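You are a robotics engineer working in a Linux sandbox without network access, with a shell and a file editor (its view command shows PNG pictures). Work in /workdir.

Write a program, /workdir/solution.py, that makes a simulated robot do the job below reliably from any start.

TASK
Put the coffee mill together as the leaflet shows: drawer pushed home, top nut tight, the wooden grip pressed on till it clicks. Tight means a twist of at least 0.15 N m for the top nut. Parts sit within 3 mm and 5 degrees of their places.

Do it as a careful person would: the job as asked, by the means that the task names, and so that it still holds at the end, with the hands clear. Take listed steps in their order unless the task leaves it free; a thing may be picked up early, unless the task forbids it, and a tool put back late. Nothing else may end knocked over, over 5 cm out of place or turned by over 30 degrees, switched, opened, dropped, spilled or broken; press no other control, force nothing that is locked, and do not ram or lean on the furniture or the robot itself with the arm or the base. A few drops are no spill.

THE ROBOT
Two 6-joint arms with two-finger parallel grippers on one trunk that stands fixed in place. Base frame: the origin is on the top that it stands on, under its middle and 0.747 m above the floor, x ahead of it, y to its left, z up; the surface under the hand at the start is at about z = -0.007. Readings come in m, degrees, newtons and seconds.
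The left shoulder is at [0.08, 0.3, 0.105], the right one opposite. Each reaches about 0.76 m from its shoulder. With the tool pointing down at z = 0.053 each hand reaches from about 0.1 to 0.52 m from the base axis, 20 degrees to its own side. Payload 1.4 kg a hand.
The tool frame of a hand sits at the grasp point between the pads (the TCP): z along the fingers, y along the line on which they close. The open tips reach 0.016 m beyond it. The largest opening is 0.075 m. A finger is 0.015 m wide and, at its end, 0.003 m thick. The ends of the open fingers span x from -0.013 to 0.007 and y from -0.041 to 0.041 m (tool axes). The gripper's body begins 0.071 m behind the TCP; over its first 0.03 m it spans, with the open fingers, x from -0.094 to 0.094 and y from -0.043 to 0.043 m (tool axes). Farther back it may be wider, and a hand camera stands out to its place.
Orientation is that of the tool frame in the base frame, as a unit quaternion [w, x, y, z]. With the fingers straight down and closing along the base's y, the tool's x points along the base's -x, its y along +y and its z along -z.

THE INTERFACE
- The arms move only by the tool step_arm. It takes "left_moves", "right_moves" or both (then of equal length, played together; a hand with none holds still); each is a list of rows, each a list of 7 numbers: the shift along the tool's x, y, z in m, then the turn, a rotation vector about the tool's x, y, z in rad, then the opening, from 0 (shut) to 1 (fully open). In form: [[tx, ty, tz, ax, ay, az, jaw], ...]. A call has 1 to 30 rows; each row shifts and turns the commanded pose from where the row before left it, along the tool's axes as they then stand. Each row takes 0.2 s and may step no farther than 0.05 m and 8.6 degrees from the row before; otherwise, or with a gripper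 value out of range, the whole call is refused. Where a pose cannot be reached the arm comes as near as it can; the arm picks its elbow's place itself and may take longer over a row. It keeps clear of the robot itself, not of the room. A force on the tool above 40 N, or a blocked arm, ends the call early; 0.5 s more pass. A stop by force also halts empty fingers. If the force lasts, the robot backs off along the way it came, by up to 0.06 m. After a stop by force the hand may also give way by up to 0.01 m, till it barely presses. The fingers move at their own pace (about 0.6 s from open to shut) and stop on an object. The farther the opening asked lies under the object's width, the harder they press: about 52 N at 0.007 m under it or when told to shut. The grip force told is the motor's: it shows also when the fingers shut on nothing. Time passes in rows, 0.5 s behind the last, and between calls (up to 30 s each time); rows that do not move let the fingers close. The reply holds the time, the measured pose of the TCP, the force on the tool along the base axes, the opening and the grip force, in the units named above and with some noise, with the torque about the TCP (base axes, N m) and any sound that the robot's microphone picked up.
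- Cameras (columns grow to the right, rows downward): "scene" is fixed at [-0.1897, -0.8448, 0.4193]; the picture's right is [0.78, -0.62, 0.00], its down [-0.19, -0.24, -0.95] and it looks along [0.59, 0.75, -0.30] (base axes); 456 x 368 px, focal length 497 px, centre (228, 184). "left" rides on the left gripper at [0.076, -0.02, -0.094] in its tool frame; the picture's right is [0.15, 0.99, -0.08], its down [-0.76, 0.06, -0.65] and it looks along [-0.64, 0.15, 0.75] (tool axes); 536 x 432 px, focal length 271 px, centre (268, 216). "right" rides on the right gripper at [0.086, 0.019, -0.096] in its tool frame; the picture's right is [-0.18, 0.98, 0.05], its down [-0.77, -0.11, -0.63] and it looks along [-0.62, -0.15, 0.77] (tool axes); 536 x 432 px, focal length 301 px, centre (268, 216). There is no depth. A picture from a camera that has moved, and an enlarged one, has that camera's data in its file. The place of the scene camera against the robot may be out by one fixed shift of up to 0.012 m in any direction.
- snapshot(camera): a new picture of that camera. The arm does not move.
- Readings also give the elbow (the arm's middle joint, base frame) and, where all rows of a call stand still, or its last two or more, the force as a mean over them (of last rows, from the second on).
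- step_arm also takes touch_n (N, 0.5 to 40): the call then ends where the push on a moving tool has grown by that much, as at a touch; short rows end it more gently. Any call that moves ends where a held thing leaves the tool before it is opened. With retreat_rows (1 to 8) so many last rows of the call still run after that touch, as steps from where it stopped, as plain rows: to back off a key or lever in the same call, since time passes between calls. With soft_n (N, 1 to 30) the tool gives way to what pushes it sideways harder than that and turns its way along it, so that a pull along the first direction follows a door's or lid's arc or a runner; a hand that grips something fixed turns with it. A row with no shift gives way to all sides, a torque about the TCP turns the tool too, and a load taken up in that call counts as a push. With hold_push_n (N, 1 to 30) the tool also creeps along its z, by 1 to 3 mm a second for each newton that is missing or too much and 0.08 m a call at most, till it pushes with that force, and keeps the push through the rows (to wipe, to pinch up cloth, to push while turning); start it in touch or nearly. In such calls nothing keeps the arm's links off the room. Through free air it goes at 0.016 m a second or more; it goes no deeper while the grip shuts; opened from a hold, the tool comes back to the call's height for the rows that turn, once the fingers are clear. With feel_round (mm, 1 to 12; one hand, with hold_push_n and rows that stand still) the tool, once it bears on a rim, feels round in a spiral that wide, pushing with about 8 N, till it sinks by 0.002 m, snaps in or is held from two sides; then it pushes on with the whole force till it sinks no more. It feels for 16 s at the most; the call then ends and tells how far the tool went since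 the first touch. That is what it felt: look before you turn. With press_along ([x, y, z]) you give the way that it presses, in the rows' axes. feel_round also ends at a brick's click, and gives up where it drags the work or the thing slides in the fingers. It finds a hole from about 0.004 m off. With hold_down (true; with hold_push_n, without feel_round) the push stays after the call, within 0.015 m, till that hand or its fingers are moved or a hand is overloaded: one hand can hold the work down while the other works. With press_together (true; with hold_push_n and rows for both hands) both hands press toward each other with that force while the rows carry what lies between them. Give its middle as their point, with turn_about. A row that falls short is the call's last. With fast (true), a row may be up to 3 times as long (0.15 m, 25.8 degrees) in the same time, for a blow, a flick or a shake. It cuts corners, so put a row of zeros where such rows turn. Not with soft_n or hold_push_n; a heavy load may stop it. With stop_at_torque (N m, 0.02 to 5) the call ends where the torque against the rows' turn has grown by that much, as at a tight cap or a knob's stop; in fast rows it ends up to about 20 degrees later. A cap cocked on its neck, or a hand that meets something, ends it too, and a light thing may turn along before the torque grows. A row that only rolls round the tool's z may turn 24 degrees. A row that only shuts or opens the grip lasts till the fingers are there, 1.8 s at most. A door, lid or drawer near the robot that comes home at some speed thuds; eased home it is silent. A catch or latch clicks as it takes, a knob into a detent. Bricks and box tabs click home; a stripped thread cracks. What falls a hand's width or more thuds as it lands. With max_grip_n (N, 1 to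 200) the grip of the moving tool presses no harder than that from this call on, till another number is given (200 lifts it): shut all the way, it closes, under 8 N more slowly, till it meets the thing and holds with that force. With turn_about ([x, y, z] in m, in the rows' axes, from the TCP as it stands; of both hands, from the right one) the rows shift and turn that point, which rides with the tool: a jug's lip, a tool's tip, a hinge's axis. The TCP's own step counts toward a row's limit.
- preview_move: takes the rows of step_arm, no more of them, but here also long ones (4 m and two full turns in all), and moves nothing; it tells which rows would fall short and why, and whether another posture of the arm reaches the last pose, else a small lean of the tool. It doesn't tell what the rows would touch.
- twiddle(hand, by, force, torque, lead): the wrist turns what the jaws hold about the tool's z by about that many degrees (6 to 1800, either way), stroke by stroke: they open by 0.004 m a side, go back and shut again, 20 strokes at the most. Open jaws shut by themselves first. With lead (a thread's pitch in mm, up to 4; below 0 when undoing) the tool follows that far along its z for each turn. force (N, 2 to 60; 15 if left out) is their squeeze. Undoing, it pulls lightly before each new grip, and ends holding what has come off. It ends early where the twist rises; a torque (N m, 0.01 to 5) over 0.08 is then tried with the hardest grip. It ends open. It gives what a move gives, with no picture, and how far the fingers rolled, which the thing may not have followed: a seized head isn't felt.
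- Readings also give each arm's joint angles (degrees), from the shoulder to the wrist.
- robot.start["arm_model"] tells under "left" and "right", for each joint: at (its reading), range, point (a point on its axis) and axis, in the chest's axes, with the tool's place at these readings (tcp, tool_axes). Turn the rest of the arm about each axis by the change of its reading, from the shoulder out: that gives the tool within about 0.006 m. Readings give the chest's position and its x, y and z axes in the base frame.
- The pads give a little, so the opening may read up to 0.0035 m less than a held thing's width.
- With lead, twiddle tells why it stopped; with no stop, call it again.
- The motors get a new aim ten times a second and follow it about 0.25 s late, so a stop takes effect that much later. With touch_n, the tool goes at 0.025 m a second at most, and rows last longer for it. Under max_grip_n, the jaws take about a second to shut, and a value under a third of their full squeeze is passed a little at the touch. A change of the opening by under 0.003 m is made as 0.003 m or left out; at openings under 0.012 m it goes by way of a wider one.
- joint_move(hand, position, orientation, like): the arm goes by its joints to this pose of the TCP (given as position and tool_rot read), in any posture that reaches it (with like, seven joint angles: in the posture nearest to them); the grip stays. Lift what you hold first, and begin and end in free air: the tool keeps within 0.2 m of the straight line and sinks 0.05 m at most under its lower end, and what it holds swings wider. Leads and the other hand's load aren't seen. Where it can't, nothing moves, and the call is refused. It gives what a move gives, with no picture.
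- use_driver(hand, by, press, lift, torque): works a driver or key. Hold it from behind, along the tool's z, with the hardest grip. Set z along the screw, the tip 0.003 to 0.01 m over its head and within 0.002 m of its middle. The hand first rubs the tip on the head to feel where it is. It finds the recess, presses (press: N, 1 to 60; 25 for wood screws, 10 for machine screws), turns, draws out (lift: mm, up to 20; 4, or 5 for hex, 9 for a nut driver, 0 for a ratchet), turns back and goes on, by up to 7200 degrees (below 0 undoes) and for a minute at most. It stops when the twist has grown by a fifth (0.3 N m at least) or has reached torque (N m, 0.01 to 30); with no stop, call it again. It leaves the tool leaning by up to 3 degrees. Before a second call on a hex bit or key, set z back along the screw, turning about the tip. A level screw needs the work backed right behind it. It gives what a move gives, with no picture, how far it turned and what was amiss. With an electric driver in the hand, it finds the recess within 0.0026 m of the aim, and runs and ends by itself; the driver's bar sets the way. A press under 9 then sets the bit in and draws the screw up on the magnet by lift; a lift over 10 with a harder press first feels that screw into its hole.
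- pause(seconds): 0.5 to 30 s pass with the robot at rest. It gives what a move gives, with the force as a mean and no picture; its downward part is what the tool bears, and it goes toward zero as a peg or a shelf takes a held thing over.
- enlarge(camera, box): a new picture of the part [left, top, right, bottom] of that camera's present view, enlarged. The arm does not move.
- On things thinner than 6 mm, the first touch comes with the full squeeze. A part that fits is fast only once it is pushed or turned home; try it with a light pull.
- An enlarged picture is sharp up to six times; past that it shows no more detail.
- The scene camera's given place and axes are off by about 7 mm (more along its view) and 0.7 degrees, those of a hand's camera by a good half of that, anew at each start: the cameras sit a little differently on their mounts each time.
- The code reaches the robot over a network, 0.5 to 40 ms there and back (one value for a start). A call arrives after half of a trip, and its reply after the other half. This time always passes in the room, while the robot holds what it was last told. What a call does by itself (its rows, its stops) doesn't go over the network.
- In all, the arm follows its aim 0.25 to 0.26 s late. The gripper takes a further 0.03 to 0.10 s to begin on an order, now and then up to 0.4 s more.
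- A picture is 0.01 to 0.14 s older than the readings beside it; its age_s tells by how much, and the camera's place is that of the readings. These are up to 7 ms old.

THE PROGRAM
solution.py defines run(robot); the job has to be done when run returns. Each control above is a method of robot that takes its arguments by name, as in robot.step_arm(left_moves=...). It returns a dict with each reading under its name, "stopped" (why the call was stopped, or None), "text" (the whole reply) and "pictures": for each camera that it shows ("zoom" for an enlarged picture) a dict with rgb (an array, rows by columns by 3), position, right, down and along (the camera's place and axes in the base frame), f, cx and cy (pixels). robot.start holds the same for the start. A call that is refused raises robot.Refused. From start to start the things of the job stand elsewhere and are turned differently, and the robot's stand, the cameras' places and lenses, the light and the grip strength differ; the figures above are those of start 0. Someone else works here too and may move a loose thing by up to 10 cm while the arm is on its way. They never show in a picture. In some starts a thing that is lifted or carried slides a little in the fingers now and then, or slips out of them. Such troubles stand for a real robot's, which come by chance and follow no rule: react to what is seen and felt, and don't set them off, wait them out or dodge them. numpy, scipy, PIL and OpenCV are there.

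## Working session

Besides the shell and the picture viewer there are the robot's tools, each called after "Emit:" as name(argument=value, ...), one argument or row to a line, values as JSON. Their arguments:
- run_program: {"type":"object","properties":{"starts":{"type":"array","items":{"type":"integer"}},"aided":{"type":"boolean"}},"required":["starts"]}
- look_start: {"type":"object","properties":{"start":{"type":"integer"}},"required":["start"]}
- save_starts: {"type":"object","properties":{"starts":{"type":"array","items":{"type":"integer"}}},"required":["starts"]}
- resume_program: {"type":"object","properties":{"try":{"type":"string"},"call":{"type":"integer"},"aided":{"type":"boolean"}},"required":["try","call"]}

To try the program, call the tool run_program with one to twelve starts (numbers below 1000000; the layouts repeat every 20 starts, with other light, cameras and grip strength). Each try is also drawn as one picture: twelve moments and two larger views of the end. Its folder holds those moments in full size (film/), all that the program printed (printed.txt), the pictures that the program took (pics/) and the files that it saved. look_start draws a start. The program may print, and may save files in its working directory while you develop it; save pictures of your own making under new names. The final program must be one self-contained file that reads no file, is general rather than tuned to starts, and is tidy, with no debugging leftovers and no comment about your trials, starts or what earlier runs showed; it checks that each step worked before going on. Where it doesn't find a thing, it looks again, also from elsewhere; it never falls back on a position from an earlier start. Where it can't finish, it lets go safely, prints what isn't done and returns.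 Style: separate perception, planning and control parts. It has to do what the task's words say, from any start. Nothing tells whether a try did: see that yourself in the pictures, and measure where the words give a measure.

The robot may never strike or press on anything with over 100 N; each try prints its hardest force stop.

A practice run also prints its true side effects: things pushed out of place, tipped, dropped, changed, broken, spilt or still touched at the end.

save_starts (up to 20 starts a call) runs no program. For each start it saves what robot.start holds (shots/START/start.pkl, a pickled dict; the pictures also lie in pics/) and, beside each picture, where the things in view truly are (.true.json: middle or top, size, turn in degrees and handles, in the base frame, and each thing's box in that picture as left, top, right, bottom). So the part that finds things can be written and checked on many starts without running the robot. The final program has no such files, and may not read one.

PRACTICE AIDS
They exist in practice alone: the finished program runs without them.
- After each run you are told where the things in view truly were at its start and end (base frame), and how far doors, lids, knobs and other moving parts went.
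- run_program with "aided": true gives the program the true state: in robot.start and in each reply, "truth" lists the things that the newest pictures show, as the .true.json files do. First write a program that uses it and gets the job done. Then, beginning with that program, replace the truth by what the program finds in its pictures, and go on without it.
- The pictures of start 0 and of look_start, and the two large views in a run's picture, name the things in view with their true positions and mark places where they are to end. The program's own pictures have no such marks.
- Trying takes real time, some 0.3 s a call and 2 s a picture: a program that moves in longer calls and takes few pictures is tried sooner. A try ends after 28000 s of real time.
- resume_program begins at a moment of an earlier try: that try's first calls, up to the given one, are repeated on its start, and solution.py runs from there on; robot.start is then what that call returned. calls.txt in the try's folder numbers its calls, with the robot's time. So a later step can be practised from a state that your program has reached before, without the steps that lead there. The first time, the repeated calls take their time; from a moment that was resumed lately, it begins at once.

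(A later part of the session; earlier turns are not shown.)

Emit:
run_program(
  starts=[213,214,215,216,217],
)

```text
start 213: the program ran to its end; ended at 1348 s after 910 calls; force stops 0; side effects: none; picture: runs/090_start213/film.png
truly, at the start (base frame, m): mill body middle [0.425, -0.062, 0.042], turned 22.0 degrees; mill drawer middle [0.187, 0.066, 0.008], turned -143.0 degrees; burr shaft middle [0.396, -0.202, 0.066], turned 97.0 degrees; ring burr middle [0.26, -0.251, 0.001], turned 138.0 degrees; copper hopper middle [0.386, 0.25, 0.021], turned -112.0 degrees; hopper lid middle [0.423, 0.128, 0.002], turned -89.0 degrees; thrust collar middle [0.468, -0.23, -0.004], turned -72.0 degrees; crank middle [0.509, -0.321, 0.005], turned -75.0 degrees; top nut middle [0.331, -0.14, 0.0], turned 98.0 degrees; crank grip middle [0.373, -0.287, 0.003], turned -26.0 degrees; tube cap middle [0.431, 0.322, -0.001], turned -46.0 degrees; tube cap middle [0.368, 0.334, -0.001], turned -55.0 degrees; burr holder middle [0.396, -0.202, 0.003], turned -93.0 degrees; tube cap middle [0.501, 0.369, -0.001], turned -82.0 degrees; tube cap middle [0.267, 0.305, -0.001], turned -135.0 degrees; tube cap middle [0.443, 0.438, -0.001], turned -81.0 degrees
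truly, at the end (base frame, m): mill body middle [0.306, -0.002, 0.042], turned -60.0 degrees; mill drawer middle [0.294, -0.008, 0.02], turned -60.0 degrees; copper hopper middle [0.305, -0.002, 0.111], turned -176.0 degrees; hopper lid middle [0.304, -0.002, 0.146], turned -48.0 degrees; thrust collar middle [0.305, -0.002, 0.163], turned -97.0 degrees; crank middle [0.325, -0.037, 0.181], turned -61.0 degrees; top nut middle [0.305, -0.003, 0.188], turned 99.0 degrees; crank grip middle [0.345, -0.073, 0.194], turned -17.0 degrees; tube cap middle [0.267, 0.305, -0.001], turned -135.0 degrees; tube cap middle [0.368, 0.334, -0.001], turned -55.0 degrees; tube cap middle [0.226, 0.403, -0.001], turned -53.0 degrees; tube cap middle [0.341, 0.444, -0.001], turned -75.0 degrees; tube cap middle [0.431, 0.322, -0.001], turned -46.0 degrees; burr holder middle [0.399, -0.2, 0.003], turned -93.0 degrees; tube cap middle [0.443, 0.438, -0.001], turned -81.0 degrees; tube cap middle [0.501, 0.369, -0.001], turned -82.0 degrees
To put the grip on: the grip has shifted.
The mill is put together.

start 214: the program ran to its end; ended at 1307 s after 866 calls; force stops 0; side effects: none; picture: runs/090_start214/film.png
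truly, at the start (base frame, m): mill body middle [0.363, 0.01, 0.047], turned 169.0 degrees; mill drawer middle [0.484, 0.148, 0.014], turned -36.0 degrees; burr shaft middle [0.44, -0.214, 0.072], turned -36.0 degrees; ring burr middle [0.364, -0.12, 0.007], turned 111.0 degrees; copper hopper middle [0.643, 0.245, 0.027], turned 121.0 degrees; hopper lid middle [0.3, 0.183, 0.007], turned -39.0 degrees; thrust collar middle [0.436, -0.13, 0.002], turned -178.0 degrees; crank middle [0.251, -0.182, 0.01], turned 93.0 degrees; top nut middle [0.258, 0.003, 0.005], turned 70.0 degrees; crank grip middle [0.339, -0.304, 0.008], turned -110.0 degrees; tube cap middle [0.425, 0.349, 0.005], turned -112.0 degrees; burr holder middle [0.44, -0.214, 0.009], turned -85.0 degrees; tube cap middle [0.495, 0.331, 0.005], turned -55.0 degrees; tube cap middle [0.299, 0.393, 0.005], turned -121.0 degrees; tube cap middle [0.411, 0.453, 0.005], turned -97.0 degrees; tube cap middle [0.569, 0.352, 0.005], turned -64.0 degrees
truly, at the end (base frame, m): mill body middle [0.265, 0.047, 0.047], turned 179.0 degrees; mill drawer middle [0.266, 0.061, 0.025], turned 179.0 degrees; copper hopper middle [0.266, 0.048, 0.116], turned 123.0 degrees; hopper lid middle [0.266, 0.048, 0.151], turned 130.0 degrees; thrust collar middle [0.266, 0.048, 0.167], turned -43.0 degrees; crank middle [0.226, 0.048, 0.186], turned 180.0 degrees; top nut middle [0.266, 0.048, 0.193], turned 148.0 degrees; crank grip middle [0.185, 0.048, 0.198], turned 166.0 degrees; tube cap middle [0.299, 0.393, 0.005], turned -121.0 degrees; tube cap middle [0.425, 0.349, 0.005], turned -112.0 degrees; tube cap middle [0.411, 0.453, 0.005], turned -97.0 degrees; burr holder middle [0.444, -0.212, 0.009], turned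 -86.0 degrees; tube cap middle [0.374, 0.506, 0.005], turned -116.0 degrees; tube cap middle [0.495, 0.331, 0.005], turned -55.0 degrees; tube cap middle [0.488, 0.456, 0.005], turned -84.0 degrees; tube cap middle [0.569, 0.352, 0.005], turned -64.0 degrees
To check that the drawer is home: the drawer isn't where it was.
The mill is put together.

start 215: the program ran to its end; ended at 1497 s after 1038 calls; force stops 0; side effects: none; picture: runs/090_start215/film.png
truly, at the start (base frame, m): mill body middle [0.333, -0.074, 0.046], turned -100.0 degrees; mill drawer middle [0.116, -0.084, 0.011], turned -57.0 degrees; burr shaft middle [0.284, -0.215, 0.07], turned 90.0 degrees; ring burr middle [0.417, -0.314, 0.004], turned 89.0 degrees; copper hopper middle [0.406, 0.192, 0.024], turned 138.0 degrees; hopper lid middle [0.319, 0.104, 0.005], turned -96.0 degrees; thrust collar middle [0.197, 0.001, -0.001], turned -55.0 degrees; crank middle [0.173, -0.273, 0.007], turned 21.0 degrees; top nut middle [0.375, -0.177, 0.003], turned -96.0 degrees; crank grip middle [0.256, -0.315, 0.006], turned 19.0 degrees; tube cap middle [0.342, 0.332, 0.002], turned -74.0 degrees; tube cap middle [0.382, 0.385, 0.002], turned -84.0 degrees; tube cap middle [0.482, 0.34, 0.002], turned -68.0 degrees; burr holder middle [0.284, -0.215, 0.006], turned -109.0 degrees; tube cap middle [0.436, 0.44, 0.002], turned -112.0 degrees; tube cap middle [0.339, 0.437, 0.002], turned -109.0 degrees
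truly, at the end (base frame, m): mill body middle [0.329, 0.003, 0.046], turned -164.0 degrees; mill drawer middle [0.325, 0.016, 0.023], turned -165.0 degrees; copper hopper middle [0.329, 0.004, 0.115], turned 165.0 degrees; hopper lid middle [0.33, 0.004, 0.151], turned 8.0 degrees; thrust collar middle [0.33, 0.004, 0.168], turned -115.0 degrees; crank middle [0.29, -0.008, 0.187], turned -164.0 degrees; top nut middle [0.329, 0.003, 0.194], turned -94.0 degrees; crank grip middle [0.25, -0.02, 0.2], turned -54.0 degrees; tube cap middle [0.223, 0.325, 0.002], turned -132.0 degrees; tube cap middle [0.342, 0.332, 0.002], turned -74.0 degrees; burr holder middle [0.286, -0.215, 0.006], turned -108.0 degrees; tube cap middle [0.231, 0.429, 0.002], turned -119.0 degrees; tube cap middle [0.382, 0.385, 0.002], turned -84.0 degrees; tube cap middle [0.339, 0.437, 0.002], turned -109.0 degrees; tube cap middle [0.482, 0.34, 0.002], turned -68.0 degrees; scrap tray middle [0.305, -0.605, 0.012], turned -95.0 degrees
To put the lid on: the lid doesn't sit right.
To put the grip on: the grip has shifted.
The mill is put together.

start 216: the program ran to its end; ended at 1729 s after 1108 calls; force stops 0; side effects: none; picture: runs/090_start216/film.png
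truly, at the start (base frame, m): mill body middle [0.365, 0.199, 0.047], turned 83.0 degrees; mill drawer middle [0.188, 0.179, 0.013], turned 0.0 degrees; burr shaft middle [0.406, 0.034, 0.072], turned -75.0 degrees; ring burr middle [0.328, 0.019, 0.006], turned -151.0 degrees; copper hopper middle [0.211, 0.361, 0.026], turned -69.0 degrees; hopper lid middle [0.369, 0.324, 0.007], turned -161.0 degrees; thrust collar middle [0.382, -0.123, 0.001], turned -64.0 degrees; crank middle [0.351, -0.225, 0.009], turned 172.0 degrees; top nut middle [0.204, 0.082, 0.005], turned -16.0 degrees; crank grip middle [0.314, -0.102, 0.008], turned -81.0 degrees; scrap tray middle [0.451, -0.458, 0.014], turned -125.0 degrees; tube cap middle [0.389, 0.495, 0.004], turned -80.0 degrees; tube cap middle [0.308, 0.493, 0.004], turned -102.0 degrees; burr holder middle [0.406, 0.034, 0.008], turned -80.0 degrees; leaflet middle [0.575, 0.068, 0.119], turned -86.0 degrees; tube cap middle [0.34, 0.621, 0.004], turned -63.0 degrees
truly, at the end (base frame, m): mill body middle [0.253, -0.049, 0.047], turned 164.0 degrees; mill drawer middle [0.257, -0.036, 0.025], turned 163.0 degrees; copper hopper middle [0.253, -0.048, 0.117], turned -53.0 degrees; hopper lid middle [0.253, -0.048, 0.153], turned -146.0 degrees; thrust collar middle [0.252, -0.048, 0.17], turned -94.0 degrees; crank middle [0.213, -0.038, 0.189], turned 164.0 degrees; top nut middle [0.252, -0.049, 0.196], turned 122.0 degrees; crank grip middle [0.173, -0.026, 0.201], turned -107.0 degrees; tube cap middle [0.208, 0.493, 0.004], turned -96.0 degrees; scrap tray middle [0.451, -0.458, 0.014], turned -125.0 degrees; tube cap middle [0.191, 0.568, 0.004], turned -117.0 degrees; tube cap middle [0.244, 0.594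, 0.004], turned -110.0 degrees; burr holder middle [0.406, 0.034, 0.008], turned -80.0 degrees; centring cap middle [0.33, -0.725, 0.143], turned -30.0 degrees; filter housing middle [0.33, -0.725, 0.097], turned -30.0 degrees; leaflet middle [0.575, 0.068, 0.119], turned -86.0 degrees
To put the drawer in: an arm was stopped in row 1 (right hand): the held thing left the tool; the commanded pose is now the measured one.
To put the drawer in: an arm was stopped in row 11 (left hand): the held thing left the tool; the commanded pose is now the measured one.
To put the ring on: an arm was stopped short.
To put the ring on: an arm was stopped in row 4 (left hand): the held thing left the tool; the commanded pose is now the measured one.
The mill is put together.

start 217: the program ran to its end; ended at 1668 s after 1124 calls; force stops 0; side effects: none; picture: runs/090_start217/film.png
truly, at the start (base frame, m): mill body middle [0.405, 0.039, 0.051], turned -12.0 degrees; mill drawer middle [0.253, 0.088, 0.016], turned 84.0 degrees; burr shaft middle [0.446, -0.152, 0.076], turned 141.0 degrees; ring burr middle [0.249, -0.005, 0.009], turned -43.0 degrees; copper hopper middle [0.231, 0.19, 0.029], turned -103.0 degrees; hopper lid middle [0.372, 0.242, 0.009], turned 4.0 degrees; thrust collar middle [0.302, -0.112, 0.003], turned -164.0 degrees; crank middle [0.525, -0.336, 0.012], turned -84.0 degrees; top nut middle [0.386, -0.297, 0.007], turned -78.0 degrees; crank grip middle [0.295, -0.184, 0.011], turned 167.0 degrees; tube cap middle [0.359, 0.36, 0.007], turned -142.0 degrees; tube cap middle [0.472, 0.355, 0.007], turned -79.0 degrees; tube cap middle [0.367, 0.429, 0.007], turned -41.0 degrees; tube cap middle [0.3, 0.398, 0.007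], turned -152.0 degrees; burr holder middle [0.446, -0.152, 0.011], turned -97.0 degrees; tube cap middle [0.484, 0.441, 0.007], turned -119.0 degrees
truly, at the end (base frame, m): mill body middle [0.291, 0.0, 0.051], turned -61.0 degrees; mill drawer middle [0.279, -0.006, 0.028], turned -61.0 degrees; copper hopper middle [0.291, 0.001, 0.121], turned -144.0 degrees; hopper lid middle [0.292, 0.001, 0.158], turned -70.0 degrees; thrust collar middle [0.292, 0.001, 0.174], turned 125.0 degrees; crank middle [0.312, -0.035, 0.194], turned -61.0 degrees; top nut middle [0.292, 0.001, 0.201], turned 59.0 degrees; crank grip middle [0.332, -0.072, 0.206], turned -58.0 degrees; tube cap middle [0.359, 0.36, 0.007], turned -142.0 degrees; tube cap middle [0.3, 0.398, 0.007], turned -152.0 degrees; tube cap middle [0.367, 0.429, 0.007], turned -41.0 degrees; tube cap middle [0.398, 0.486, 0.007], turned -131.0 degrees; burr holder middle [0.445, -0.15, 0.011], turned -96.0 degrees; tube cap middle [0.548, 0.398, 0.007], turned -122.0 degrees; scrap tray middle [0.381, -0.58, 0.015], turned -92.0 degrees
To put the grip on: the grip isn't where it was.
The mill is put together.
```

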